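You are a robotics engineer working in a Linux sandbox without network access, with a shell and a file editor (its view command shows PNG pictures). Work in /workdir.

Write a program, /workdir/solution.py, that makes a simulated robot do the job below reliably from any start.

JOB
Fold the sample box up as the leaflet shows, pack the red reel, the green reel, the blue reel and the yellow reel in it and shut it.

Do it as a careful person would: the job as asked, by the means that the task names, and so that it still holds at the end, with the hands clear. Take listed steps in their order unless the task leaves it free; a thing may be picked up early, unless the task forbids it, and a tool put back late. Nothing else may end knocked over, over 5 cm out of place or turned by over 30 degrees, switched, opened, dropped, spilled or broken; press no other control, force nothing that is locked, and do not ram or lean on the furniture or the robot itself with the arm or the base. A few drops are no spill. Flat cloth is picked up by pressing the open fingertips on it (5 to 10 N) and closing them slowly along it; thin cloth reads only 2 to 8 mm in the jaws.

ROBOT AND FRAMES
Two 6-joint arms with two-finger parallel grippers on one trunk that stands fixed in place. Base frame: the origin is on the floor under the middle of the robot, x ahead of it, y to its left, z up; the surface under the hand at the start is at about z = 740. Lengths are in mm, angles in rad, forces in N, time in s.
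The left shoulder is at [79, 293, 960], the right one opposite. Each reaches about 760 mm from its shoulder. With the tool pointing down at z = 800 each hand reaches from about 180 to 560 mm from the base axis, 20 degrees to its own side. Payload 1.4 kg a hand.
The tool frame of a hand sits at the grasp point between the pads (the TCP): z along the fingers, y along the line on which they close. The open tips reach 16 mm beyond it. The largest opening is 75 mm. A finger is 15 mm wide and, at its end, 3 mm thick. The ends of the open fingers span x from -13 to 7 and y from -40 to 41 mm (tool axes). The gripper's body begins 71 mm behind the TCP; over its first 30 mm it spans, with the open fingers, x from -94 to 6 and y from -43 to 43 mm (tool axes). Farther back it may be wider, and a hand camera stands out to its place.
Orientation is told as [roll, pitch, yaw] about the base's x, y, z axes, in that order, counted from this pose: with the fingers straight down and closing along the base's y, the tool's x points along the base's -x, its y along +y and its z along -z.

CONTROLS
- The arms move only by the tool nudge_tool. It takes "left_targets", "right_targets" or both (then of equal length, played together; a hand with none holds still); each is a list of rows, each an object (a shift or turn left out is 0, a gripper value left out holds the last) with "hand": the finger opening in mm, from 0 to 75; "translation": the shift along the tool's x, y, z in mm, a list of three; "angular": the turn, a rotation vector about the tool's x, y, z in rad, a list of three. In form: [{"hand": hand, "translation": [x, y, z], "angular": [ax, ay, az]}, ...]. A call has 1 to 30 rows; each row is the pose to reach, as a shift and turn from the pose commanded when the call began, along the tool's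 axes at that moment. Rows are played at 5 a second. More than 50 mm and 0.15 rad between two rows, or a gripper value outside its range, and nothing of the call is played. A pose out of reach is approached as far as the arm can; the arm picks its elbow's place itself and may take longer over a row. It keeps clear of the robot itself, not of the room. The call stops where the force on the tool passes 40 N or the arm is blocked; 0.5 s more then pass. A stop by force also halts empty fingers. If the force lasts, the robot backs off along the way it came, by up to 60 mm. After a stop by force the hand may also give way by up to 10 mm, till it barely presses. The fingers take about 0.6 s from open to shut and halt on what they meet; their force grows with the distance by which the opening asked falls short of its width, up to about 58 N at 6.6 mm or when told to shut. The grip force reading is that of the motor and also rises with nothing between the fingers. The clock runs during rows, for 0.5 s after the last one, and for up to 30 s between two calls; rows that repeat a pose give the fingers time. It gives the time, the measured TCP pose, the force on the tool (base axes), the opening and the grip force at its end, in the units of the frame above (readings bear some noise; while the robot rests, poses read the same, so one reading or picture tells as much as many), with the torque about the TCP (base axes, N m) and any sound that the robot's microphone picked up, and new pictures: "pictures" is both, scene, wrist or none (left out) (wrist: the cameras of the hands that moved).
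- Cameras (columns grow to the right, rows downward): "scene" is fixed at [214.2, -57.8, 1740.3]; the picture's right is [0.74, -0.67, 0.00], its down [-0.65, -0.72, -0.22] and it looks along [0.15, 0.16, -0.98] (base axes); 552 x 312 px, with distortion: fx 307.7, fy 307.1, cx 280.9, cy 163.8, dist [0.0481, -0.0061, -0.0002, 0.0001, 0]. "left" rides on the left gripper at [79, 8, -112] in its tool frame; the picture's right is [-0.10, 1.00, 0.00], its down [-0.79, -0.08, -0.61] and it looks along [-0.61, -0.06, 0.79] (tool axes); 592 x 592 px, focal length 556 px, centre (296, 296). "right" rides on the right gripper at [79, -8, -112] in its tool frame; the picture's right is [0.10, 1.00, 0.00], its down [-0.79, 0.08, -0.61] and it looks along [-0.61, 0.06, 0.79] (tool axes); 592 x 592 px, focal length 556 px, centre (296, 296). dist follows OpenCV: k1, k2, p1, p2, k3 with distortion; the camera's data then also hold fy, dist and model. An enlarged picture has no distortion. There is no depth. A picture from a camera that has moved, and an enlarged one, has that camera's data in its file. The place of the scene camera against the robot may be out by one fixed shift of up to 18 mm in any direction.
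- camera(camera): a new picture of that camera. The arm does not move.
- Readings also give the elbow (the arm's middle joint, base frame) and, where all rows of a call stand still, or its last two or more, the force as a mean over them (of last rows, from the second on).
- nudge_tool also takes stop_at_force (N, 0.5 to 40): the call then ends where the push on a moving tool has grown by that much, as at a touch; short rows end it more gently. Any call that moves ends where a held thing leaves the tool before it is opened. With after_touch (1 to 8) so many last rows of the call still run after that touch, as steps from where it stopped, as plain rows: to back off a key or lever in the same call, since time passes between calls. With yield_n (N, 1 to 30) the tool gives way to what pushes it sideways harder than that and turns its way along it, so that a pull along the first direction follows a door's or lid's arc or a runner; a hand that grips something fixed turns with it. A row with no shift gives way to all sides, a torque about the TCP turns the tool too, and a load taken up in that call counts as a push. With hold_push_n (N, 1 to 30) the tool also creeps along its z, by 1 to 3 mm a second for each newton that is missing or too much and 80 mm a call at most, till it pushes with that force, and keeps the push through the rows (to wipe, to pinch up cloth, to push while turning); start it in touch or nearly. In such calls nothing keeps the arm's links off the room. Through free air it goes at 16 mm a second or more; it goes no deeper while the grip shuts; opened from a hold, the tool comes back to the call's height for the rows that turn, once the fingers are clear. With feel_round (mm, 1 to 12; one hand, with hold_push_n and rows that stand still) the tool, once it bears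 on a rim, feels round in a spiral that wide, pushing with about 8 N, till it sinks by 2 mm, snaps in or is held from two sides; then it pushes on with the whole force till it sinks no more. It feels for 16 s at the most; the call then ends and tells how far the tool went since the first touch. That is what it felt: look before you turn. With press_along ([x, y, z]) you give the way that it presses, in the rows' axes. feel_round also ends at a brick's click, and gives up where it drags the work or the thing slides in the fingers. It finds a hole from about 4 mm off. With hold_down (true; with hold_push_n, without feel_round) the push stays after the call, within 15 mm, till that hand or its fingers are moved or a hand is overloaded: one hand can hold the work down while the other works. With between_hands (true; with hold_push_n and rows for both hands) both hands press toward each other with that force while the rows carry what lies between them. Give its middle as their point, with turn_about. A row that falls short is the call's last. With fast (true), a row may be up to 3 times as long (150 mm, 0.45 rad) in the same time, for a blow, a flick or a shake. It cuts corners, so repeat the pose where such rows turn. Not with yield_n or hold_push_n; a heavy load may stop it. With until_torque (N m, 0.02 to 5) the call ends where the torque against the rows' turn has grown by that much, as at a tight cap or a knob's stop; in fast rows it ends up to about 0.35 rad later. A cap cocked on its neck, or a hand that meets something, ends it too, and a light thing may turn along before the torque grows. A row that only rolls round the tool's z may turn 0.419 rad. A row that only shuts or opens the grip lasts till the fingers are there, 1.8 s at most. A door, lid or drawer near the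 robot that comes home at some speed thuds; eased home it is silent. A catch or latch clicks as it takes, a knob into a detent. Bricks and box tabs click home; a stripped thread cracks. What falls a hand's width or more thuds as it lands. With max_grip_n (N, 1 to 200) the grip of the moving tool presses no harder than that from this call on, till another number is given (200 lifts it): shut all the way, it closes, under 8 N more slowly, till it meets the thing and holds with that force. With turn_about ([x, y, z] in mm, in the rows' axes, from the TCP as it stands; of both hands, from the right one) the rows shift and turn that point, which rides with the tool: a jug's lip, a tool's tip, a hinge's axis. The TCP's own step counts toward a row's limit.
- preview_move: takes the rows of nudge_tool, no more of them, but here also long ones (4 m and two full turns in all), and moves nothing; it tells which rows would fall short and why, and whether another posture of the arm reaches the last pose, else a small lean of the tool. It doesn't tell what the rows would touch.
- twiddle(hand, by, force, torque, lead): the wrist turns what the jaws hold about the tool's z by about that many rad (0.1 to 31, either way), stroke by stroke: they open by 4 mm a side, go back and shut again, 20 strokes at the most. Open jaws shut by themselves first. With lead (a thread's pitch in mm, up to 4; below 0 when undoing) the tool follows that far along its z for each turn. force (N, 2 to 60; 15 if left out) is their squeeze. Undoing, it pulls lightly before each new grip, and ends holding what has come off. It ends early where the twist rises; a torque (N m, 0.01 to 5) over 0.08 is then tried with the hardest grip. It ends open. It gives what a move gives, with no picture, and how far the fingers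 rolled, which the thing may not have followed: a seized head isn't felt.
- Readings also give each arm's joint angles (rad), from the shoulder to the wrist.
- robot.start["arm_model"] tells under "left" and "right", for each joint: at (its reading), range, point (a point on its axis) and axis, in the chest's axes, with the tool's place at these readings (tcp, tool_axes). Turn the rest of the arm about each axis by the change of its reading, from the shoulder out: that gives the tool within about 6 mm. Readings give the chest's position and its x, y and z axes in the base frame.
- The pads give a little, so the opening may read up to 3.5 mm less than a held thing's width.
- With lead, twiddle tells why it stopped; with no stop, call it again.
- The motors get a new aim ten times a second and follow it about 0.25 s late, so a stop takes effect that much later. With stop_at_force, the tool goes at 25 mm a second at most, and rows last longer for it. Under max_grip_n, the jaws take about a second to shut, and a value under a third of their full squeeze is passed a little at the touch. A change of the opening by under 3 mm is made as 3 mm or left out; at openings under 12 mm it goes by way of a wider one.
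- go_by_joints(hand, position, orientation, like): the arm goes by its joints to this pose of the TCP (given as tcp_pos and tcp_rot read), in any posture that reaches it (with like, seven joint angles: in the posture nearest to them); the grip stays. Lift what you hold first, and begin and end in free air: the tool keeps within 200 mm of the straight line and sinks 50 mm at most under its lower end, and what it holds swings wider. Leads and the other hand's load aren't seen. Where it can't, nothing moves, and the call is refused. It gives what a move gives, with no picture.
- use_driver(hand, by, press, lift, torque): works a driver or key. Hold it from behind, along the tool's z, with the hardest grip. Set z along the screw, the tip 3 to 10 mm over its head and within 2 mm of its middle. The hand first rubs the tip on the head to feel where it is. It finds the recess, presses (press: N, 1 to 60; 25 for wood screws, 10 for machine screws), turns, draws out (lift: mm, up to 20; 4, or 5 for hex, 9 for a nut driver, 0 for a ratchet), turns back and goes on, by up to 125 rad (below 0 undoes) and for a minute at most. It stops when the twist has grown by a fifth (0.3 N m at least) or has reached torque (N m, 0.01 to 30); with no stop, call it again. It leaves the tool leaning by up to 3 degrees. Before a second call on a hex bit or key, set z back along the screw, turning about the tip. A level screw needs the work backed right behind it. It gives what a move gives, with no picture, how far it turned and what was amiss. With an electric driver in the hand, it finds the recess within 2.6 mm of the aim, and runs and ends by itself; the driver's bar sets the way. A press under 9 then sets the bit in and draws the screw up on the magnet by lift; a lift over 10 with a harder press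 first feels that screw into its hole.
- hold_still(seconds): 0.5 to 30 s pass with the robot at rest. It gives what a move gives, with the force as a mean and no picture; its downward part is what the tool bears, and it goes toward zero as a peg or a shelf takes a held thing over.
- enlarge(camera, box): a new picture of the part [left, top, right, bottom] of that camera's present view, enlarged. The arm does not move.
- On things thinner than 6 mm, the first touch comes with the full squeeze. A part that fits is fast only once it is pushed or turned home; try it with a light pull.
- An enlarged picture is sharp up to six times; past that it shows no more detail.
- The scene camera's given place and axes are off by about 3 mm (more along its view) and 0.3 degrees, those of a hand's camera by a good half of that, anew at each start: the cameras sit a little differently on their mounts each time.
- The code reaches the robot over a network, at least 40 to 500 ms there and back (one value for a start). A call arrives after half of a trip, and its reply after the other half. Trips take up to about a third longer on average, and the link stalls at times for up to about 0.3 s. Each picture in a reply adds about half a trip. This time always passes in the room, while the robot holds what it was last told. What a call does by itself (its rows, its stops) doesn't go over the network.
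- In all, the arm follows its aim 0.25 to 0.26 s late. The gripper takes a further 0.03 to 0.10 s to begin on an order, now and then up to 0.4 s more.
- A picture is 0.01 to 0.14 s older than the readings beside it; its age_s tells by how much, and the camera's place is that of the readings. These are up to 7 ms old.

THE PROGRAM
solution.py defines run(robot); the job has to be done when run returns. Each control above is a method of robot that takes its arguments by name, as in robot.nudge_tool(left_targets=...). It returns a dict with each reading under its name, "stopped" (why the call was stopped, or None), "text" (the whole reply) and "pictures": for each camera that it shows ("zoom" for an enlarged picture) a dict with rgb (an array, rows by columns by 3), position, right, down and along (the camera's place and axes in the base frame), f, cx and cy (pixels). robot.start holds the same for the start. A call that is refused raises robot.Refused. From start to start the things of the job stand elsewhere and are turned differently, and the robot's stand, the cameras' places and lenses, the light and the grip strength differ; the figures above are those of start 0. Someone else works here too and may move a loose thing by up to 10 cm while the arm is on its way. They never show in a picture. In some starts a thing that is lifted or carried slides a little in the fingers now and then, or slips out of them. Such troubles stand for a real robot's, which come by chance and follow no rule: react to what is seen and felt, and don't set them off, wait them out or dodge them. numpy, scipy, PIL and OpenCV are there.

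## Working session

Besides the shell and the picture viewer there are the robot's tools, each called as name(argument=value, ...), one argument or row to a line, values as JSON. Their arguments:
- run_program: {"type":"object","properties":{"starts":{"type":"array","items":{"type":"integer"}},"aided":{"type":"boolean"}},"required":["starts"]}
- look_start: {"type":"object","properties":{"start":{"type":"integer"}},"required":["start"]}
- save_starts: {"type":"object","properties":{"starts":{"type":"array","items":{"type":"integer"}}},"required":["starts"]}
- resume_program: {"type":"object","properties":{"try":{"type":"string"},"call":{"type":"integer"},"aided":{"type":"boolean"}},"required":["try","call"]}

Start 0 reads:
t: 0.0
left_tcp_pos: [350.2, 182.1, 952.5]
left_tcp_rot: [-0.004, -0.002, -0.002]
left_force: [-0.1, 0.5, 0.1]
left_ft_torque: [0.01, 0.05, 0.01]
left_opening: 75.1
left_grasp_force: 0.0
left_joint angles: [0.339, 0.316, 0.0, 1.566, 1.257, 1.569, 0.337]
left_elbow: [156.0, 265.9, 1211.0]
right_tcp_pos: [268.1, -48.4, 975.1]
right_tcp_rot: [-0.012, 0.0, 0.005]
right_force: [0.2, -1.0, -1.1]
right_ft_torque: [0.0, 0.0, 0.0]
right_opening: 75.1
right_grasp_force: 0.1
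right_joint angles: [0.789, 0.333, 0.0, 1.454, 1.363, 1.58, 0.784]
right_elbow: [135.0, -223.9, 1208.9]
chest position: [0.3, -0.1, 959.9]
chest axes: [[1.0, 0.0, 0.0], [0.0, 1.0, 0.0], [0.0, 0.0, 1.0]]
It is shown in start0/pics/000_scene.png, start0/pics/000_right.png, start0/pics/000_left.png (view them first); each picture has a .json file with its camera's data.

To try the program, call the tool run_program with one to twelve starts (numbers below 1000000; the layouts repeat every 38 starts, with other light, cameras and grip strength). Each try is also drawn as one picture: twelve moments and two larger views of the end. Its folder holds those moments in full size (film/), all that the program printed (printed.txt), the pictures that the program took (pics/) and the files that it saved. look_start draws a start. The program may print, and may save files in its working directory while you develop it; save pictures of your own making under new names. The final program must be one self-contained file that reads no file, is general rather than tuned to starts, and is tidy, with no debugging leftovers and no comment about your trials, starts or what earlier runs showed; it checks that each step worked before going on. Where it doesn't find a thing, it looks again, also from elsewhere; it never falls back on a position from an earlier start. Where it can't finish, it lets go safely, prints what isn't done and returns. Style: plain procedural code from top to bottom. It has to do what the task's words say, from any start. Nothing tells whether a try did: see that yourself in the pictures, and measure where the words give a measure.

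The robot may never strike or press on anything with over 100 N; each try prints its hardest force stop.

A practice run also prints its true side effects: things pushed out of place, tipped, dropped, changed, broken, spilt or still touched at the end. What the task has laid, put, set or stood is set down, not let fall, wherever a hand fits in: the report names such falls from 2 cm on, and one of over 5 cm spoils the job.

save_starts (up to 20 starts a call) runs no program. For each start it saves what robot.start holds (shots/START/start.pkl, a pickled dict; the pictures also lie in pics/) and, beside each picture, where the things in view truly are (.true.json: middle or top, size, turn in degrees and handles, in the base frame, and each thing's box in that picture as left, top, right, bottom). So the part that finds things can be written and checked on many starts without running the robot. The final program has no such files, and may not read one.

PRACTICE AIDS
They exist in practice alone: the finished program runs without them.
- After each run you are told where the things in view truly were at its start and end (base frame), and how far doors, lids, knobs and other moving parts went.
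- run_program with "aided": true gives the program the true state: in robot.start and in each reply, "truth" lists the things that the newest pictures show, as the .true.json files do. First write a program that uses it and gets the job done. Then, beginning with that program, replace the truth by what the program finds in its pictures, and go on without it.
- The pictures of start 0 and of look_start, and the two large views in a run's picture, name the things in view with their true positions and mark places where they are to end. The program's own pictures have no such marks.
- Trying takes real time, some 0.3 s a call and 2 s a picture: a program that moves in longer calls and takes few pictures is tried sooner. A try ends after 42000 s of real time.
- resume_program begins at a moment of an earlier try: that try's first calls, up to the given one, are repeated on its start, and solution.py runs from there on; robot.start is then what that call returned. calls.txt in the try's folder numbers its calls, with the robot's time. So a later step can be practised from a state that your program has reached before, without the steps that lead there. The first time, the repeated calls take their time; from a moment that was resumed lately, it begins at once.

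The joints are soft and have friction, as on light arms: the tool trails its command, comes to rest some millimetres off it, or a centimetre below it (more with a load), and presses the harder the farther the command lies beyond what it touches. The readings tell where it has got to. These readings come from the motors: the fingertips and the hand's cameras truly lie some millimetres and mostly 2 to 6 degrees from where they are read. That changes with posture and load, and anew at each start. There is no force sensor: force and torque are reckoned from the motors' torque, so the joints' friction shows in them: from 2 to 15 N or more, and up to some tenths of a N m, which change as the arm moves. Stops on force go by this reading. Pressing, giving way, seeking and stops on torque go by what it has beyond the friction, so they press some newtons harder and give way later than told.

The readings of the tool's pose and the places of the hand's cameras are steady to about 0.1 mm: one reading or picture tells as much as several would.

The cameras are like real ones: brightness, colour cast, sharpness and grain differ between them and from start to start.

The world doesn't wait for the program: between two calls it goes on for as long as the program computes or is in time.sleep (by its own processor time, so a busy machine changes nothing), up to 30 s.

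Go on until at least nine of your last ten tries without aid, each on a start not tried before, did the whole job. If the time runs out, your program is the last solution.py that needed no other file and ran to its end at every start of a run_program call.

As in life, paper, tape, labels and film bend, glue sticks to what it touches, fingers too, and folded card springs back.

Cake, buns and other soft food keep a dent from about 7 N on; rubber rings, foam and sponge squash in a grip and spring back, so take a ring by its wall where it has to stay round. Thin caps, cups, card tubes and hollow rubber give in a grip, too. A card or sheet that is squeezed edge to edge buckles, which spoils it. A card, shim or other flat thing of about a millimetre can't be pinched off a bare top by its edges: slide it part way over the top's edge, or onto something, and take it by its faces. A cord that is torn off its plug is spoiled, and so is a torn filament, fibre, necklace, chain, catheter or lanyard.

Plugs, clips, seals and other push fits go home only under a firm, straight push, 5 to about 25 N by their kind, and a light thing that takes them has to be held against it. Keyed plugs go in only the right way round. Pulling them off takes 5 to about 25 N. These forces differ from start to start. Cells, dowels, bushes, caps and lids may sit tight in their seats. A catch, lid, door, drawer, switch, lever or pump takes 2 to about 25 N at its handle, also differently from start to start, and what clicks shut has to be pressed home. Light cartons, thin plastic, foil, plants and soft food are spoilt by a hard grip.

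```bash
cd /workdir; ls -laR . | head -50; cat start0/pics/*.json
```

```text
.:
total 16
drwxr-xr-x  4 agent agent 4096 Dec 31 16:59 .
drwxr-xr-x 22 root  root  4096 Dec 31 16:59 ..
drwxr-xr-x  2 agent agent 4096 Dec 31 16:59 pics
drwxr-xr-x  3 agent agent 4096 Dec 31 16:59 start0

./pics:
total 8
drwxr-xr-x 2 agent agent 4096 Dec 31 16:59 .
drwxr-xr-x 4 agent agent 4096 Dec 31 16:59 ..

./start0:
total 12
drwxr-xr-x 3 agent agent 4096 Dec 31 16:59 .
drwxr-xr-x 4 agent agent 4096 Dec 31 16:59 ..
drwxr-xr-x 2 agent agent 4096 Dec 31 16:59 pics

./start0/pics:
total 1176
drwxr-xr-x 2 agent agent   4096 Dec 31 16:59 .
drwxr-xr-x 3 agent agent   4096 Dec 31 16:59 ..
-rw-r--r-- 1 agent agent    198 Jan  1  1970 000_left.json
-rw-r--r-- 1 agent agent 440099 Jan  1  1970 000_left.png
-rw-r--r-- 1 agent agent    197 Jan  1  1970 000_right.json
-rw-r--r-- 1 agent agent 460169 Jan  1  1970 000_right.png
-rw-r--r-- 1 agent agent    274 Jan  1  1970 000_scene.json
-rw-r--r-- 1 agent agent 275148 Jan  1  1970 000_scene.png
{"position": [270.8, 189.9, 1065.2], "right": [0.0983, 0.9952, -0.0014], "down": [0.7868, -0.0768, 0.6123], "along": [0.6093, -0.0613, -0.7905], "f": 556.1, "cx": 296.0, "cy": 296.0, "age_s": 0.054}{"position": [188.5, -54.6, 1087.5], "right": [-0.1041, 0.9945, -0.0113], "down": [0.7876, 0.0894, 0.6096], "along": [0.6072, 0.0546, -0.7926], "f": 556.1, "cx": 296.0, "cy": 296.0, "age_s": 0.036}{"position": [214.2, -57.8, 1740.3], "right": [0.7419, -0.6705, 0.0], "down": [-0.654, -0.7237, -0.2202], "along": [0.1476, 0.1634, -0.9755], "f": 307.7, "cx": 280.9, "cy": 163.8, "fy": 307.1, "dist": [0.0481, -0.0061, -0.0002, 0.0001, 0], "model": "radial", "age_s": 0.044}
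```

View /workdir/start0/pics/000_scene.png

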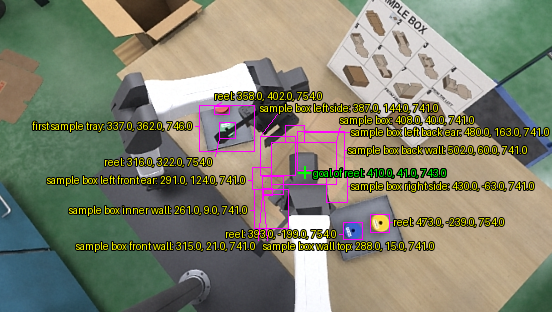

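View /workdir/start0/pics/000_right.png

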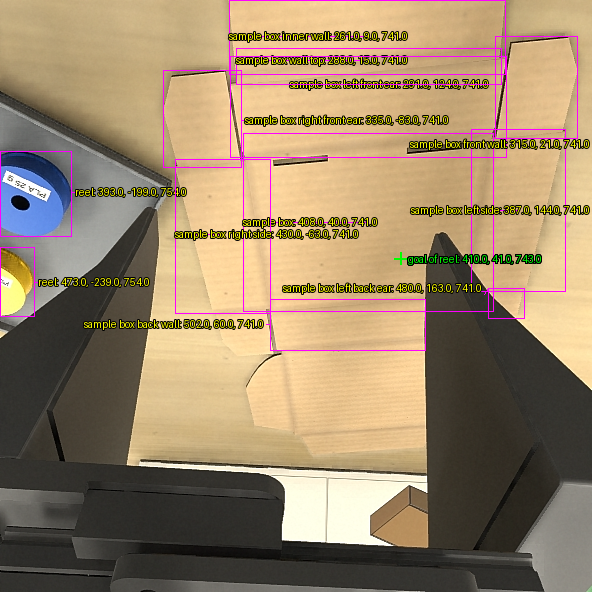

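View /workdir/start0/pics/000_left.png

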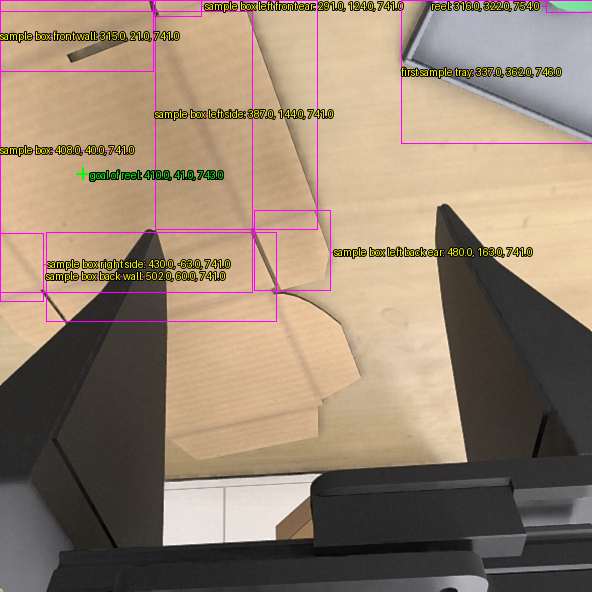

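save_starts(
  starts=[0,1,2,3,4,5,6,7,8,9,10,11,12,13,14,15,16,17,18,19],
)

```text
shots/0: start.pkl, pics/000_scene.true.json, pics/000_right.true.json, pics/000_left.true.json
shots/1: start.pkl, pics/000_scene.true.json, pics/000_right.true.json, pics/000_left.true.json
shots/2: start.pkl, pics/000_scene.true.json, pics/000_right.true.json, pics/000_left.true.json
shots/3: start.pkl, pics/000_scene.true.json, pics/000_right.true.json, pics/000_left.true.json
shots/4: start.pkl, pics/000_scene.true.json, pics/000_right.true.json, pics/000_left.true.json
shots/5: start.pkl, pics/000_scene.true.json, pics/000_right.true.json, pics/000_left.true.json
shots/6: start.pkl, pics/000_scene.true.json, pics/000_right.true.json, pics/000_left.true.json
shots/7: start.pkl, pics/000_scene.true.json, pics/000_right.true.json, pics/000_left.true.json
shots/8: start.pkl, pics/000_scene.true.json, pics/000_right.true.json, pics/000_left.true.json
shots/9: start.pkl, pics/000_scene.true.json, pics/000_right.true.json, pics/000_left.true.json
shots/10: start.pkl, pics/000_scene.true.json, pics/000_right.true.json, pics/000_left.true.json
shots/11: start.pkl, pics/000_scene.true.json, pics/000_right.true.json, pics/000_left.true.json
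shots/12: start.pkl, pics/000_scene.true.json, pics/000_right.true.json, pics/000_left.true.json
shots/13: start.pkl, pics/000_scene.true.json, pics/000_right.true.json, pics/000_left.true.json
shots/14: start.pkl, pics/000_scene.true.json, pics/000_right.true.json, pics/000_left.true.json
shots/15: start.pkl, pics/000_scene.true.json, pics/000_right.true.json, pics/000_left.true.json
shots/16: start.pkl, pics/000_scene.true.json, pics/000_right.true.json, pics/000_left.true.json
shots/17: start.pkl, pics/000_scene.true.json, pics/000_right.true.json, pics/000_left.true.json
shots/18: start.pkl, pics/000_scene.true.json, pics/000_right.true.json, pics/000_left.true.json
shots/19: start.pkl, pics/000_scene.true.json, pics/000_right.true.json, pics/000_left.true.json
```

look_start(
  start=1,
)

```text
t: 0.0
left_tcp_pos: [351.1, 179.0, 952.7]
left_tcp_rot: [-0.01, -0.002, -0.002]
left_force: [0.1, 0.1, -0.5]
left_ft_torque: [-0.01, -0.02, -0.03]
left_opening: 75.0
left_grasp_force: 0.1
left_joint angles: [0.342, 0.321, 0.0, 1.559, 1.257, 1.562, 0.34]
left_elbow: [158.0, 264.9, 1210.0]
right_tcp_pos: [353.6, -177.2, 952.1]
right_tcp_rot: [-0.007, 0.0, 0.002]
right_force: [-0.1, 0.2, 0.1]
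right_ft_torque: [-0.02, 0.03, -0.01]
right_opening: 75.0
right_grasp_force: 0.2
right_joint angles: [0.353, 0.34, 0.0, 1.536, 1.267, 1.576, 0.351]
right_elbow: [161.1, -263.0, 1209.1]
chest position: [0.1, 0.1, 960.0]
chest axes: [[1.0, 0.0, 0.0], [0.0, 1.0, 0.0], [0.0, 0.0, 1.0]]
pictures: runs/002_start1/pics/000_scene.png, runs/002_start1/pics/000_right.png, runs/002_start1/pics/000_left.png
```

```bash
cd /workdir; ls shots/0 shots/0/pics; cat shots/0/pics/000_scene.true.json; echo; cat shots/0/pics/000_right.true.json; python3 -c "
import pickle
d=pickle.load(open('shots/0/start.pkl','rb'))
for k,v in d.items():
    if k!='pictures': print(k,':',v)
print(d['pictures']['scene'].keys())
"; nproc; free -g; python3 -c "import cv2,scipy,numpy;print(cv2.__version__,scipy.__version__,numpy.__version__)"; pip list 2>/dev/null
```

```text
shots/0:
pics
start.pkl

shots/0/pics:
000_left.json
000_left.png
000_left.true.json
000_right.json
000_right.png
000_right.true.json
000_scene.json
000_scene.png
000_scene.true.json
{"time_s": 0.0, "things": [{"name": "sample box", "centre": [408.0, 40.0, 741.0], "size": [163.0, 143.0, 3.0], "yaw": -78.0, "tilt": 0, "foot_top_z": [740.0, 743.0], "box": [271, 142, 336, 184]}, {"name": "reel", "centre": [358.0, 402.0, 754.0], "size": [54.0, 54.0, 20.0], "yaw": 152.0, "tilt": 0, "foot_top_z": [744.0, 764.0], "box": [214, 106, 229, 114]}, {"name": "sample box inside", "top": [410.0, 41.0, 743.0], "size": [136.0, 106.0], "yaw": -78.0}, {"name": "reel", "centre": [316.0, 322.0, 754.0], "size": [54.0, 54.0, 20.0], "yaw": 152.0, "tilt": 0, "foot_top_z": [744.0, 764.0], "box": [219, 122, 235, 138]}, {"name": "reel", "centre": [393.0, -199.0, 754.0], "size": [54.0, 54.0, 20.0], "yaw": -117.0, "tilt": 0, "foot_top_z": [744.0, 764.0], "box": [343,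 222, 362, 239]}, {"name": "reel", "centre": [473.0, -239.0, 754.0], "size": [54.0, 54.0, 20.0], "yaw": -117.0, "tilt": 0, "foot_top_z": [744.0, 764.0], "box": [370, 214, 389, 232]}, {"name": "sample box left side", "centre": [387.0, 144.0, 741.0], "moves": "turns", "axis": [0.98, 0.21, 0.0], "pivot": [392.0, 120.0, 741.0], "now": -0.0, "shut_open": [90.0, 0.0], "box": [260, 136, 295, 175]}, {"name": "sample box left front ear", "centre": [291.0, 124.0, 741.0], "handles": [[271.0, 109.0, 741.0]], "moves": "turns", "axis": [-0.21, 0.98, 0.0], "pivot": [320.0, 130.0, 741.0], "now": -0.0, "shut_open": [90.0, 0.0], "box": [252, 167, 271, 189]}, {"name": "sample box inner wall", "centre": [261.0, 9.0, 741.0], "handles": [[246.0, 6.0, 741.0]], "moves": "turns", "axis": [-0.21, 0.98, 0.0], "pivot": [285.0, 14.0, 741.0], "now": 0.0, "shut_open": [90.0, 0.0], "box": [254, 189, 288, 228]}, {"name": "sample box wall top", "centre": [288.0, 15.0, 741.0], "moves": "turns", "axis": [-0.21, 0.98, 0.0], "pivot": [291.0, 16.0, 741.0], "now": -0.0, "shut_open": [90.0, 0.0], "box": [263, 188, 272, 195]}, {"name": "sample box front wall", "centre": [315.0, 21.0, 741.0], "moves": "turns", "axis": [-0.21, 0.98, 0.0], "pivot": [338.0, 26.0, 741.0], "now": -0.0, "shut_open": [90.0, 0.0], "box": [262, 176, 283, 194]}, {"name": "sample box right front ear", "centre": [335.0, -83.0, 741.0], "handles": [[311.0, -83.0, 741.0]], "moves": "turns", "axis": [-0.21, 0.98, 0.0], "pivot": [363.0, -78.0, 741.0], "now": -0.0, "shut_open": [90.0, 0.0]}, {"name": "sample box left back ear", "centre": [480.0, 163.0, 741.0], "handles": [[502.0, 158.0, 741.0]], "moves": "turns", "axis": [0.21, -0.98, 0.0], "pivot": [453.0, 158.0, 741.0], "now": 0.0, "shut_open": [90.0, 0.0], "box": [285, 125, 304, 142]}, {"name":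 "first sample tray", "centre": [337.0, 362.0, 746.0], "size": [160.0, 200.0, 12.0], "yaw": 152.0, "tilt": 0, "foot_top_z": [740.0, 752.0], "box": [199, 105, 254, 151]}, {"name": "sample box right side", "centre": [430.0, -63.0, 741.0], "moves": "turns", "axis": [-0.98, -0.21, 0.0], "pivot": [425.0, -39.0, 741.0], "now": -0.0, "shut_open": [90.0, 0.0], "box": [326, 171, 347, 202]}, {"name": "sample box back wall", "centre": [502.0, 60.0, 741.0], "moves": "turns", "axis": [0.21, -0.98, 0.0], "pivot": [478.0, 55.0, 741.0], "now": -0.0, "shut_open": [90.0, 0.0], "box": [297, 131, 344, 170]}]}
{"time_s": 0.0, "things": [{"name": "sample box", "centre": [408.0, 40.0, 741.0], "size": [163.0, 143.0, 3.0], "yaw": -78.0, "tilt": 0, "foot_top_z": [740.0, 743.0], "box": [243, 133, 493, 311]}, {"name": "reel", "centre": [358.0, 402.0, 754.0], "size": [54.0, 54.0, 20.0], "yaw": 152.0, "tilt": 0, "foot_top_z": [744.0, 764.0]}, {"name": "sample box inside", "top": [410.0, 41.0, 743.0], "size": [136.0, 106.0], "yaw": -78.0}, {"name": "reel", "centre": [316.0, 322.0, 754.0], "size": [54.0, 54.0, 20.0], "yaw": 152.0, "tilt": 0, "foot_top_z": [744.0, 764.0]}, {"name": "reel", "centre": [393.0, -199.0, 754.0], "size": [54.0, 54.0, 20.0], "yaw": -117.0, "tilt": 0, "foot_top_z": [744.0, 764.0], "box": [0, 151, 71, 236]}, {"name": "reel", "centre": [473.0, -239.0, 754.0], "size": [54.0, 54.0, 20.0], "yaw": -117.0, "tilt": 0, "foot_top_z": [744.0, 764.0], "box": [0, 247, 34, 316]}, {"name": "sample box left side", "centre": [387.0, 144.0, 741.0], "moves": "turns", "axis": [0.98, 0.21, 0.0], "pivot": [392.0, 120.0, 741.0], "now": -0.0, "shut_open": [90.0, 0.0], "box": [471, 129, 565, 291]}, {"name": "sample box left front ear", "centre": [291.0, 124.0, 741.0], "handles": [[271.0, 109.0, 741.0]],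 "moves": "turns", "axis": [-0.21, 0.98, 0.0], "pivot": [320.0, 130.0, 741.0], "now": -0.0, "shut_open": [90.0, 0.0], "box": [495, 36, 577, 138]}, {"name": "sample box inner wall", "centre": [261.0, 9.0, 741.0], "handles": [[246.0, 6.0, 741.0]], "moves": "turns", "axis": [-0.21, 0.98, 0.0], "pivot": [285.0, 14.0, 741.0], "now": 0.0, "shut_open": [90.0, 0.0], "box": [229, 0, 505, 74]}, {"name": "sample box wall top", "centre": [288.0, 15.0, 741.0], "moves": "turns", "axis": [-0.21, 0.98, 0.0], "pivot": [291.0, 16.0, 741.0], "now": -0.0, "shut_open": [90.0, 0.0], "box": [236, 48, 501, 84]}, {"name": "sample box front wall", "centre": [315.0, 21.0, 741.0], "moves": "turns", "axis": [-0.21, 0.98, 0.0], "pivot": [338.0, 26.0, 741.0], "now": -0.0, "shut_open": [90.0, 0.0], "box": [230, 56, 506, 157]}, {"name": "sample box right front ear", "centre": [335.0, -83.0, 741.0], "handles": [[311.0, -83.0, 741.0]], "moves": "turns", "axis": [-0.21, 0.98, 0.0], "pivot": [363.0, -78.0, 741.0], "now": -0.0, "shut_open": [90.0, 0.0], "box": [163, 70, 241, 167]}, {"name": "sample box left back ear", "centre": [480.0, 163.0, 741.0], "handles": [[502.0, 158.0, 741.0]], "moves": "turns", "axis": [0.21, -0.98, 0.0], "pivot": [453.0, 158.0, 741.0], "now": 0.0, "shut_open": [90.0, 0.0], "box": [488, 288, 524, 318]}, {"name": "first sample tray", "centre": [337.0, 362.0, 746.0], "size": [160.0, 200.0, 12.0], "yaw": 152.0, "tilt": 0, "foot_top_z": [740.0, 752.0]}, {"name": "sample box right side", "centre": [430.0, -63.0, 741.0], "moves": "turns", "axis": [-0.98, -0.21, 0.0], "pivot": [425.0, -39.0, 741.0], "now": -0.0, "shut_open": [90.0, 0.0], "box": [175, 159, 270, 313]}, {"name": "sample box back wall", "centre": [502.0, 60.0, 741.0], "moves": "turns", "axis": [0.21, -0.98, 0.0], "pivot": [478.0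, 55.0, 741.0], "now": -0.0, "shut_open": [90.0, 0.0], "box": [270, 299, 425, 350]}]}stopped : None
text : t: 0.0
left_tcp_pos: [350.2, 182.1, 952.5]
left_tcp_rot: [-0.004, -0.002, -0.002]
left_force: [-0.1, 0.5, 0.1]
left_ft_torque: [0.01, 0.05, 0.01]
left_opening: 75.1
left_grasp_force: 0.0
left_joint angles: [0.339, 0.316, 0.0, 1.566, 1.257, 1.569, 0.337]
left_elbow: [156.0, 265.9, 1211.0]
right_tcp_pos: [268.1, -48.4, 975.1]
right_tcp_rot: [-0.012, 0.0, 0.005]
right_force: [0.2, -1.0, -1.1]
right_ft_torque: [0.0, 0.0, 0.0]
right_opening: 75.1
right_grasp_force: 0.1
right_joint angles: [0.789, 0.333, 0.0, 1.454, 1.363, 1.58, 0.784]
right_elbow: [135.0, -223.9, 1208.9]
chest position: [0.3, -0.1, 959.9]
chest axes: [[1.0, 0.0, 0.0], [0.0, 1.0, 0.0], [0.0, 0.0, 1.0]]
t : 0.0
left_tcp_pos : [350.2, 182.1, 952.5]
left_tcp_rot : [-0.004, -0.002, -0.002]
left_force : [-0.1, 0.5, 0.1]
left_ft_torque : [0.01, 0.05, 0.01]
left_opening : 75.1
left_grasp_force : 0.0
left_joint angles : [0.339, 0.316, 0.0, 1.566, 1.257, 1.569, 0.337]
left_elbow : [156.0, 265.9, 1211.0]
right_tcp_pos : [268.1, -48.4, 975.1]
right_tcp_rot : [-0.012, 0.0, 0.005]
right_force : [0.2, -1.0, -1.1]
right_ft_torque : [0.0, 0.0, 0.0]
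right_opening : 75.1
right_grasp_force : 0.1
right_joint angles : [0.789, 0.333, 0.0, 1.454, 1.363, 1.58, 0.784]
right_elbow : [135.0, -223.9, 1208.9]
chest position : [0.3, -0.1, 959.9]
chest axes : [[1.0, 0.0, 0.0], [0.0, 1.0, 0.0], [0.0, 0.0, 1.0]]
arm_model : {'left': {'at': [0.33842, 0.31608, 0.00017, 1.56608, 1.25734, 1.56853, 0.33667], 'range': [[-2.58309, 3.01942], [-1.53589, 2.05949], [0.0, 0.0], [0.03491, 3.05433], [-1.53589, 1.53589], [0.03491, 3.10669], [-2.05949, 2.05949]], 'point': [[60.0, 300.0, -40.9], [78.9, 293.3, 0.0], [78.9, 293.3, 0.0], [156.3, 266.1, 250.9], [393.6, 182.6, 233.0], [431.0, 169.4, 159.1], [393.8, 182.4, 123.7]], 'axis': [[0.0, 0.0, -1.0], [0.332, 0.9433, 0.0], [0.0, 0.0, 0.0], [0.332, 0.9433, 0.0], [0.332, 0.9433, 0.0], [0.9433, -0.332, 0.0022], [-0.0013, 0.0029, 1.0]], 'slides': [False, False, False, False, False, False, False], 'tcp': [350.0, 182.1, -7.4], 'tool_axes': [[-1.0, 0.0018, -0.0013], [0.0018, 1.0, -0.0029], [0.0013, -0.0029, -1.0]]}, 'right': {'at': [0.78924, 0.33406, 0.0, 1.45386, 1.36345, 1.57935, 0.78348], 'range': [[-2.58309, 3.01942], [-1.53589, 2.05949], [0.0, 0.0], [0.03491, 3.05433], [-1.53589, 1.53589], [0.03491, 3.10669], [-2.05949, 2.05949]], 'point': [[60.0, -300.0, -40.9], [74.1, -285.8, 0.0], [74.1, -285.8, 0.0], [135.0, -224.4, 249.4], [312.7, -45.4, 255.2], [340.0, -17.9, 180.8], [312.1, -46.4, 145.9]], 'axis': [[0.0, 0.0, 1.0], [-0.7098, 0.7044, 0.0], [0.0, 0.0, 0.0], [-0.7098, 0.7044, 0.0], [-0.7098, 0.7044, 0.0], [-0.7044, -0.7098, 0.0098], [-0.0008, -0.013, -0.9999]], 'slides': [False, False, False, False, False, False, False], 'tcp': [268.1, -48.3, 15.0], 'tool_axes': [[-1.0, -0.0058, 0.0008], [-0.0058, 0.9999, -0.013], [-0.0008, -0.013, -0.9999]]}}
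dict_keys(['position', 'right', 'down', 'along', 'f', 'cx', 'cy', 'fy', 'dist', 'model', 'age_s', 'rgb'])
2
               total        used        free      shared  buff/cache   available
Mem:               3           0           3           0           0           3
Swap:              0           0           0
4.12.0 1.16.1 2.3.5
```

View /workdir/runs/002_start1/pics/000_scene.png

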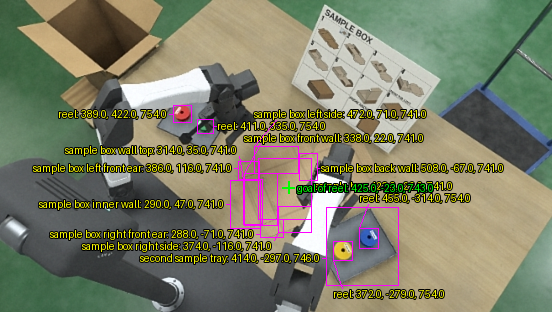

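```bash
cd /workdir; cat > summ.py <<'EOF'
import json,glob,sys
for s in range(38):
    try: T=json.load(open(f'shots/{s}/pics/000_scene.true.json'))['things']
    except: continue
    print('start',s)
    for t in T:
        if t['name'] in('sample box','sample box inside') or 'tray' in t['name'] or t['name']=='reel' or not t['name'].startswith('sample box'):
            print('   ',t['name'],t.get('centre',t.get('top')),t.get('size'),t.get('yaw'))
EOF
python3 summ.py
cat > solution.py <<'EOF'
import numpy as np
from PIL import Image
def run(robot):
    r=robot.enlarge(camera='scene',box=[310,0,480,130])
    print(r['text'])
    robot.enlarge(camera='scene',box=[335,10,410,70])
    robot.enlarge(camera='scene',box=[390,40,465,110])
    robot.enlarge(camera='scene',box=[320,40,395,100])
    robot.enlarge(camera='scene',box=[370,60,445,125])
    rows=[{'translation':[0,40*i,-10*i]} for i in range(1,6)]
    rowsr=[{'translation':[0,-50*i,-10*i]} for i in range(1,6)]
    r=robot.nudge_tool(left_targets=rows,right_targets=rowsr,pictures='both')
    print(r['text'])
    robot.enlarge(camera='scene',box=[230,90,390,250])
EOF
```

```text
start 0
    sample box [408.0, 40.0, 741.0] [163.0, 143.0, 3.0] -78.0
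    reel [358.0, 402.0, 754.0] [54.0, 54.0, 20.0] 152.0
    sample box inside [410.0, 41.0, 743.0] [136.0, 106.0] -78.0
    reel [316.0, 322.0, 754.0] [54.0, 54.0, 20.0] 152.0
    reel [393.0, -199.0, 754.0] [54.0, 54.0, 20.0] -117.0
    reel [473.0, -239.0, 754.0] [54.0, 54.0, 20.0] -117.0
    first sample tray [337.0, 362.0, 746.0] [160.0, 200.0, 12.0] 152.0
start 1
    sample box [423.0, -22.0, 741.0] [163.0, 143.0, 3.0] -118.0
    reel [389.0, 422.0, 754.0] [54.0, 54.0, 20.0] -166.0
    sample box inside [425.0, -23.0, 743.0] [136.0, 106.0] -118.0
    reel [411.0, 335.0, 754.0] [54.0, 54.0, 20.0] -166.0
    reel [455.0, -314.0, 754.0] [54.0, 54.0, 20.0] 67.0
    reel [372.0, -279.0, 754.0] [54.0, 54.0, 20.0] 67.0
    second sample tray [414.0, -297.0, 746.0] [160.0, 200.0, 12.0] 67.0
start 2
    sample box [369.0, -59.0, 741.0] [163.0, 143.0, 3.0] -92.0
    reel [281.0, 200.0, 754.0] [54.0, 54.0, 20.0] -79.0
    sample box inside [371.0, -59.0, 743.0] [136.0, 106.0] -92.0
    reel [370.0, 216.0, 754.0] [54.0, 54.0, 20.0] -79.0
    reel [391.0, -286.0, 754.0] [54.0, 54.0, 20.0] -147.0
    reel [439.0, -362.0, 754.0] [54.0, 54.0, 20.0] -147.0
    second sample tray [415.0, -324.0, 746.0] [160.0, 200.0, 12.0] -147.0
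    first sample tray [326.0, 208.0, 746.0] [160.0, 200.0, 12.0] -79.0
start 3
    sample box [421.0, 24.0, 741.0] [163.0, 143.0, 3.0] -106.0
    reel [497.0, 382.0, 754.0] [54.0, 54.0, 20.0] -3.0
    sample box inside [423.0, 24.0, 743.0] [136.0, 106.0] -106.0
    reel [502.0, 472.0, 754.0] [54.0, 54.0, 20.0] -3.0
    reel [479.0, -225.0, 754.0] [54.0, 54.0, 20.0] -111.0
    reel [563.0, -257.0, 754.0] [54.0, 54.0, 20.0] -111.0
    second sample tray [521.0, -241.0, 746.0] [160.0, 200.0, 12.0] -111.0
start 4
    sample box [379.0, 53.0, 741.0] [163.0, 143.0, 3.0] -76.0
    reel [453.0, 274.0, 754.0] [54.0, 54.0, 20.0] 3.0
    sample box inside [381.0, 54.0, 743.0] [136.0, 106.0] -76.0
    reel [448.0, 364.0, 754.0] [54.0, 54.0, 20.0] 3.0
    reel [452.0, -263.0, 754.0] [54.0, 54.0, 20.0] -24.0
    reel [488.0, -180.0, 754.0] [54.0, 54.0, 20.0] -24.0
    first sample tray [450.0, 319.0, 746.0] [160.0, 200.0, 12.0] 3.0
start 5
    sample box [403.0, 73.0, 741.0] [163.0, 143.0, 3.0] -96.0
    reel [322.0, 439.0, 754.0] [54.0, 54.0, 20.0] -106.0
    sample box inside [404.0, 73.0, 743.0] [136.0, 106.0] -96.0
    reel [409.0, 414.0, 754.0] [54.0, 54.0, 20.0] -106.0
    reel [381.0, -209.0, 754.0] [54.0, 54.0, 20.0] 86.0
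    reel [291.0, -202.0, 754.0] [54.0, 54.0, 20.0] 86.0
    first sample tray [365.0, 426.0, 746.0] [160.0, 200.0, 12.0] -106.0
    second sample tray [336.0, -206.0, 746.0] [160.0, 200.0, 12.0] 86.0
start 6
    sample box [430.0, 7.0, 741.0] [163.0, 143.0, 3.0] -105.0
    reel [405.0, 309.0, 754.0] [54.0, 54.0, 20.0] -101.0
    sample box inside [432.0, 6.0, 743.0] [136.0, 106.0] -105.0
    reel [493.0, 291.0, 754.0] [54.0, 54.0, 20.0] -101.0
    reel [506.0, -311.0, 754.0] [54.0, 54.0, 20.0] -137.0
    reel [567.0, -377.0, 754.0] [54.0, 54.0, 20.0] -137.0
    first sample tray [449.0, 300.0, 746.0] [160.0, 200.0, 12.0] -101.0
start 7
    sample box [306.0, -21.0, 741.0] [163.0, 143.0, 3.0] -90.0
    reel [336.0, 304.0, 754.0] [54.0, 54.0, 20.0] 93.0
    sample box inside [307.0, -21.0, 743.0] [136.0, 106.0] -90.0
    reel [246.0, 299.0, 754.0] [54.0, 54.0, 20.0] 93.0
    reel [303.0, -382.0, 754.0] [54.0, 54.0, 20.0] -19.0
    reel [332.0, -297.0, 754.0] [54.0, 54.0, 20.0] -19.0
    second sample tray [318.0, -340.0, 746.0] [160.0, 200.0, 12.0] -19.0
start 8
    sample box [412.0, -81.0, 741.0] [163.0, 143.0, 3.0] -112.0
    reel [436.0, 268.0, 754.0] [54.0, 54.0, 20.0] -154.0
    sample box inside [413.0, -81.0, 743.0] [136.0, 106.0] -112.0
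    reel [476.0, 187.0, 754.0] [54.0, 54.0, 20.0] -154.0
    reel [362.0, -306.0, 754.0] [54.0, 54.0, 20.0] -151.0
    reel [405.0, -384.0, 754.0] [54.0, 54.0, 20.0] -151.0
    first sample tray [456.0, 228.0, 746.0] [160.0, 200.0, 12.0] -154.0
    second sample tray [383.0, -345.0, 746.0] [160.0, 200.0, 12.0] -151.0
start 9
    sample box [367.0, -59.0, 741.0] [163.0, 143.0, 3.0] -116.0
    reel [523.0, 202.0, 754.0] [54.0, 54.0, 20.0] 83.0
    sample box inside [369.0, -59.0, 743.0] [136.0, 106.0] -116.0
    reel [434.0, 213.0, 754.0] [54.0, 54.0, 20.0] 83.0
    reel [395.0, -315.0, 754.0] [54.0, 54.0, 20.0] 179.0
    reel [393.0, -405.0, 754.0] [54.0, 54.0, 20.0] 179.0
    second sample tray [394.0, -360.0, 746.0] [160.0, 200.0, 12.0] 179.0
    near end flap [450.0, 635.0, 741.0] None None
start 10
    sample box [304.0, -37.0, 741.0] [163.0, 143.0, 3.0] -108.0
    reel [270.0, 273.0, 754.0] [54.0, 54.0, 20.0] 176.0
    sample box inside [306.0, -37.0, 743.0] [136.0, 106.0] -108.0
    reel [263.0, 183.0, 754.0] [54.0, 54.0, 20.0] 176.0
    reel [388.0, -281.0, 754.0] [54.0, 54.0, 20.0] -134.0
    reel [453.0, -343.0, 754.0] [54.0, 54.0, 20.0] -134.0
    first sample tray [266.0, 228.0, 746.0] [160.0, 200.0, 12.0] 176.0
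start 11
    sample box [412.0, 100.0, 741.0] [163.0, 143.0, 3.0] -81.0
    reel [439.0, 366.0, 754.0] [54.0, 54.0, 20.0] 114.0
    sample box inside [413.0, 100.0, 743.0] [136.0, 106.0] -81.0
    reel [357.0, 329.0, 754.0] [54.0, 54.0, 20.0] 114.0
    reel [409.0, -188.0, 754.0] [54.0, 54.0, 20.0] 85.0
    reel [320.0, -180.0, 754.0] [54.0, 54.0, 20.0] 85.0
    second sample tray [365.0, -184.0, 746.0] [160.0, 200.0, 12.0] 85.0
    first sample tray [398.0, 347.0, 746.0] [160.0, 200.0, 12.0] 114.0
start 12
    sample box [312.0, 80.0, 741.0] [163.0, 143.0, 3.0] -109.0
    reel [314.0, 345.0, 754.0] [54.0, 54.0, 20.0] -14.0
    sample box inside [313.0, 79.0, 743.0] [136.0, 106.0] -109.0
    reel [336.0, 432.0, 754.0] [54.0, 54.0, 20.0] -14.0
    reel [364.0, -180.0, 754.0] [54.0, 54.0, 20.0] -120.0
    reel [442.0, -225.0, 754.0] [54.0, 54.0, 20.0] -120.0
    second sample tray [403.0, -203.0, 746.0] [160.0, 200.0, 12.0] -120.0
    first sample tray [325.0, 389.0, 746.0] [160.0, 200.0, 12.0] -14.0
start 13
    sample box [401.0, 98.0, 741.0] [163.0, 143.0, 3.0] -61.0
    reel [461.0, 375.0, 754.0] [54.0, 54.0, 20.0] 72.0
    sample box inside [403.0, 99.0, 743.0] [136.0, 106.0] -61.0
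    reel [376.0, 402.0, 754.0] [54.0, 54.0, 20.0] 72.0
    reel [395.0, -199.0, 754.0] [54.0, 54.0, 20.0] 143.0
    reel [341.0, -271.0, 754.0] [54.0, 54.0, 20.0] 143.0
    first sample tray [418.0, 389.0, 746.0] [160.0, 200.0, 12.0] 72.0
    second sample tray [368.0, -235.0, 746.0] [160.0, 200.0, 12.0] 143.0
start 14
    sample box [467.0, 71.0, 741.0] [163.0, 143.0, 3.0] -69.0
    reel [527.0, 411.0, 754.0] [54.0, 54.0, 20.0] 155.0
    sample box inside [469.0, 72.0, 743.0] [136.0, 106.0] -69.0
    reel [489.0, 329.0, 754.0] [54.0, 54.0, 20.0] 155.0
    reel [441.0, -301.0, 754.0] [54.0, 54.0, 20.0] 21.0
    reel [409.0, -217.0, 754.0] [54.0, 54.0, 20.0] 21.0
    second sample tray [425.0, -259.0, 746.0] [160.0, 200.0, 12.0] 21.0
start 15
    sample box [302.0, 13.0, 741.0] [163.0, 143.0, 3.0] -82.0
    reel [424.0, 364.0, 754.0] [54.0, 54.0, 20.0] -142.0
    sample box inside [304.0, 13.0, 743.0] [136.0, 106.0] -82.0
    reel [480.0, 293.0, 754.0] [54.0, 54.0, 20.0] -142.0
    reel [359.0, -273.0, 754.0] [54.0, 54.0, 20.0] -109.0
    reel [444.0, -303.0, 754.0] [54.0, 54.0, 20.0] -109.0
    first sample tray [452.0, 329.0, 746.0] [160.0, 200.0, 12.0] -142.0
start 16
    sample box [305.0, -77.0, 741.0] [163.0, 143.0, 3.0] -99.0
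    reel [409.0, 269.0, 754.0] [54.0, 54.0, 20.0] -163.0
    sample box inside [306.0, -77.0, 743.0] [136.0, 106.0] -99.0
    reel [436.0, 183.0, 754.0] [54.0, 54.0, 20.0] -163.0
    reel [238.0, -372.0, 754.0] [54.0, 54.0, 20.0] -78.0
    reel [326.0, -353.0, 754.0] [54.0, 54.0, 20.0] -78.0
start 17
    sample box [426.0, 15.0, 741.0] [163.0, 143.0, 3.0] -62.0
    reel [415.0, 393.0, 754.0] [54.0, 54.0, 20.0] -74.0
    sample box inside [427.0, 16.0, 743.0] [136.0, 106.0] -62.0
    reel [502.0, 419.0, 754.0] [54.0, 54.0, 20.0] -74.0
    reel [458.0, -230.0, 754.0] [54.0, 54.0, 20.0] 109.0
    reel [373.0, -259.0, 754.0] [54.0, 54.0, 20.0] 109.0
    second sample tray [416.0, -244.0, 746.0] [160.0, 200.0, 12.0] 109.0
start 18
    sample box [363.0, 3.0, 741.0] [163.0, 143.0, 3.0] -93.0
    reel [473.0, 238.0, 754.0] [54.0, 54.0, 20.0] 73.0
    sample box inside [364.0, 3.0, 743.0] [136.0, 106.0] -93.0
    reel [388.0, 265.0, 754.0] [54.0, 54.0, 20.0] 73.0
    reel [500.0, -299.0, 754.0] [54.0, 54.0, 20.0] 54.0
    reel [426.0, -247.0, 754.0] [54.0, 54.0, 20.0] 54.0
start 19
    sample box [453.0, 55.0, 741.0] [163.0, 143.0, 3.0] -82.0
    reel [452.0, 293.0, 754.0] [54.0, 54.0, 20.0] -29.0
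    sample box inside [455.0, 55.0, 743.0] [136.0, 106.0] -82.0
    reel [496.0, 372.0, 754.0] [54.0, 54.0, 20.0] -29.0
    reel [529.0, -271.0, 754.0] [54.0, 54.0, 20.0] 48.0
    reel [462.0, -211.0, 754.0] [54.0, 54.0, 20.0] 48.0
    second sample tray [495.0, -241.0, 746.0] [160.0, 200.0, 12.0] 48.0
```

run_program(
  starts=[0],
  aided=true,
)

```text
start 0: the program crashed; ended at 1 s after 6 calls; force stops 0; side effects: none; picture: runs/003_start0/film.png
truly, at the start (base frame, mm): sample box middle [408.0, 40.0, 741.0], turned -78.0 degrees; reel middle [358.0, 402.0, 754.0], turned 152.0 degrees; sample box inside top [410.0, 41.0, 743.0], turned -78.0 degrees; reel middle [316.0, 322.0, 754.0], turned 152.0 degrees; reel middle [393.0, -199.0, 754.0], turned -117.0 degrees; reel middle [473.0, -239.0, 754.0], turned -117.0 degrees; sample box left side middle [387.0, 144.0, 741.0], turned to -0.0 degrees (shut 90.0, open 0.0); sample box left front ear middle [291.0, 124.0, 741.0], turned to -0.0 degrees (shut 90.0, open 0.0); sample box inner wall middle [261.0, 9.0, 741.0], turned to 0.0 degrees (shut 90.0, open 0.0); sample box wall top middle [288.0, 15.0, 741.0], turned to -0.0 degrees (shut 90.0, open 0.0); sample box front wall middle [315.0, 21.0, 741.0], turned to -0.0 degrees (shut 90.0, open 0.0); sample box right front ear middle [335.0, -83.0, 741.0], turned to -0.0 degrees (shut 90.0, open 0.0); sample box left back ear middle [480.0, 163.0, 741.0], turned to 0.0 degrees (shut 90.0, open 0.0); first sample tray middle [337.0, 362.0, 746.0], turned 152.0 degrees; sample box right side middle [430.0, -63.0, 741.0], turned to -0.0 degrees (shut 90.0, open 0.0); sample box back wall middle [502.0, 60.0, 741.0], turned to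 -0.0 degrees (shut 90.0, open 0.0)
truly, at the end (base frame, mm): sample box middle [408.0, 40.0, 741.0], turned -78.0 degrees; reel middle [358.0, 402.0, 754.0], turned 152.0 degrees; sample box inside top [410.0, 41.0, 743.0], turned -78.0 degrees; reel middle [316.0, 322.0, 754.0], turned 152.0 degrees; reel middle [393.0, -199.0, 754.0], turned -117.0 degrees; reel middle [473.0, -239.0, 754.0], turned -117.0 degrees; sample box left side middle [387.0, 144.0, 741.0], turned to -0.0 degrees (shut 90.0, open 0.0); sample box left front ear middle [291.0, 124.0, 741.0], turned to -0.0 degrees (shut 90.0, open 0.0); sample box inner wall middle [261.0, 9.0, 741.0], turned to 0.0 degrees (shut 90.0, open 0.0); sample box wall top middle [288.0, 15.0, 741.0], turned to -0.0 degrees (shut 90.0, open 0.0); sample box front wall middle [315.0, 21.0, 741.0], turned to -0.0 degrees (shut 90.0, open 0.0); sample box right front ear middle [335.0, -83.0, 741.0], turned to -0.0 degrees (shut 90.0, open 0.0); sample box left back ear middle [480.0, 163.0, 741.0], turned to 0.0 degrees (shut 90.0, open 0.0); first sample tray middle [337.0, 362.0, 746.0], turned 152.0 degrees; sample box right side middle [430.0, -63.0, 741.0], turned to -0.0 degrees (shut 90.0, open 0.0); sample box back wall middle [502.0, 60.0, 741.0], turned to -0.0 degrees (shut 90.0, open 0.0)
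truly, parts that move: sample box left side turns from 90 (shut) to 0 (open) degrees: -0 at the start, -0 to -0 on the way, -0 at the end; sample box left front ear turns from 90 (shut) to 0 (open) degrees: -0 at the start, -0 to -0 on the way, -0 at the end; sample box inner wall turns from 90 (shut) to 0 (open) degrees: 0 at the start, 0 to 0 on the way, 0 at the end; sample box wall top turns from 90 (shut) to 0 (open) degrees: -0 at the start, -0 to -0 on the way, -0 at the end; sample box front wall turns from 90 (shut) to 0 (open) degrees: -0 at the start, -0 to -0 on the way, -0 at the end; sample box right front ear turns from 90 (shut) to 0 (open) degrees: -0 at the start, -0 to -0 on the way, -0 at the end; sample box left back ear turns from 90 (shut) to 0 (open) degrees: 0 at the start, 0 to 0 on the way, 0 at the end; sample box right side turns from 90 (shut) to 0 (open) degrees: -0 at the start, -0 to -0 on the way, -0 at the end
2.44 times; it has an f, cx and cy of its own
Traceback (most recent call last):
  File "solution.py", line 12, in run
    r=robot.nudge_tool(left_targets=rows,right_targets=rowsr,pictures='both')
Refused: row 1 steps farther than a row can; nothing moved
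```

```bash
cd /workdir; ls -R runs/003_start0; cat runs/003_start0/calls.txt; python3 -c "
from PIL import Image
import glob
fs=sorted(glob.glob('runs/003_start0/pics/*zoom*.png'))
print(fs,[Image.open(f).size for f in fs])
"
```

```text
runs/003_start0:
calls.txt
film
film.png
pics
printed.txt
solution.py

runs/003_start0/film:
00_0s.png
01_0s.png
02_0s.png
03_1s.png
04_1s.png
05_1s.png
06_1s.png
07_1s.png
08_1s.png
09_1s.png
10_1s.png
11_1s.png

runs/003_start0/pics:
000_left.json
000_left.png
000_right.json
000_right.png
000_scene.json
000_scene.png
001_zoom.json
001_zoom.png
002_zoom.json
002_zoom.png
003_zoom.json
003_zoom.png
004_zoom.json
004_zoom.png
005_zoom.json
005_zoom.png
1 0.1 s enlarge
2 0.2 s enlarge
3 0.4 s enlarge
4 0.6 s enlarge
5 0.7 s enlarge
['runs/003_start0/pics/001_zoom.png', 'runs/003_start0/pics/002_zoom.png', 'runs/003_start0/pics/003_zoom.png', 'runs/003_start0/pics/004_zoom.png', 'runs/003_start0/pics/005_zoom.png'] [(552, 315), (552, 315), (552, 315), (552, 315), (552, 315)]
```

```bash
cd /workdir; python3 -c "
from PIL import Image
import glob
fs=sorted(glob.glob('runs/003_start0/pics/*zoom*.png'))
W=Image.new('RGB',(1104*1,315*2))
for i,f in enumerate(fs[1:]): W.paste(Image.open(f),((i%2)*552,(i//2)*315))
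W=W.resize((1656,945),Image.LANCZOS);W.save('pics/leaf.png')
"
```

```text
(no output)
```

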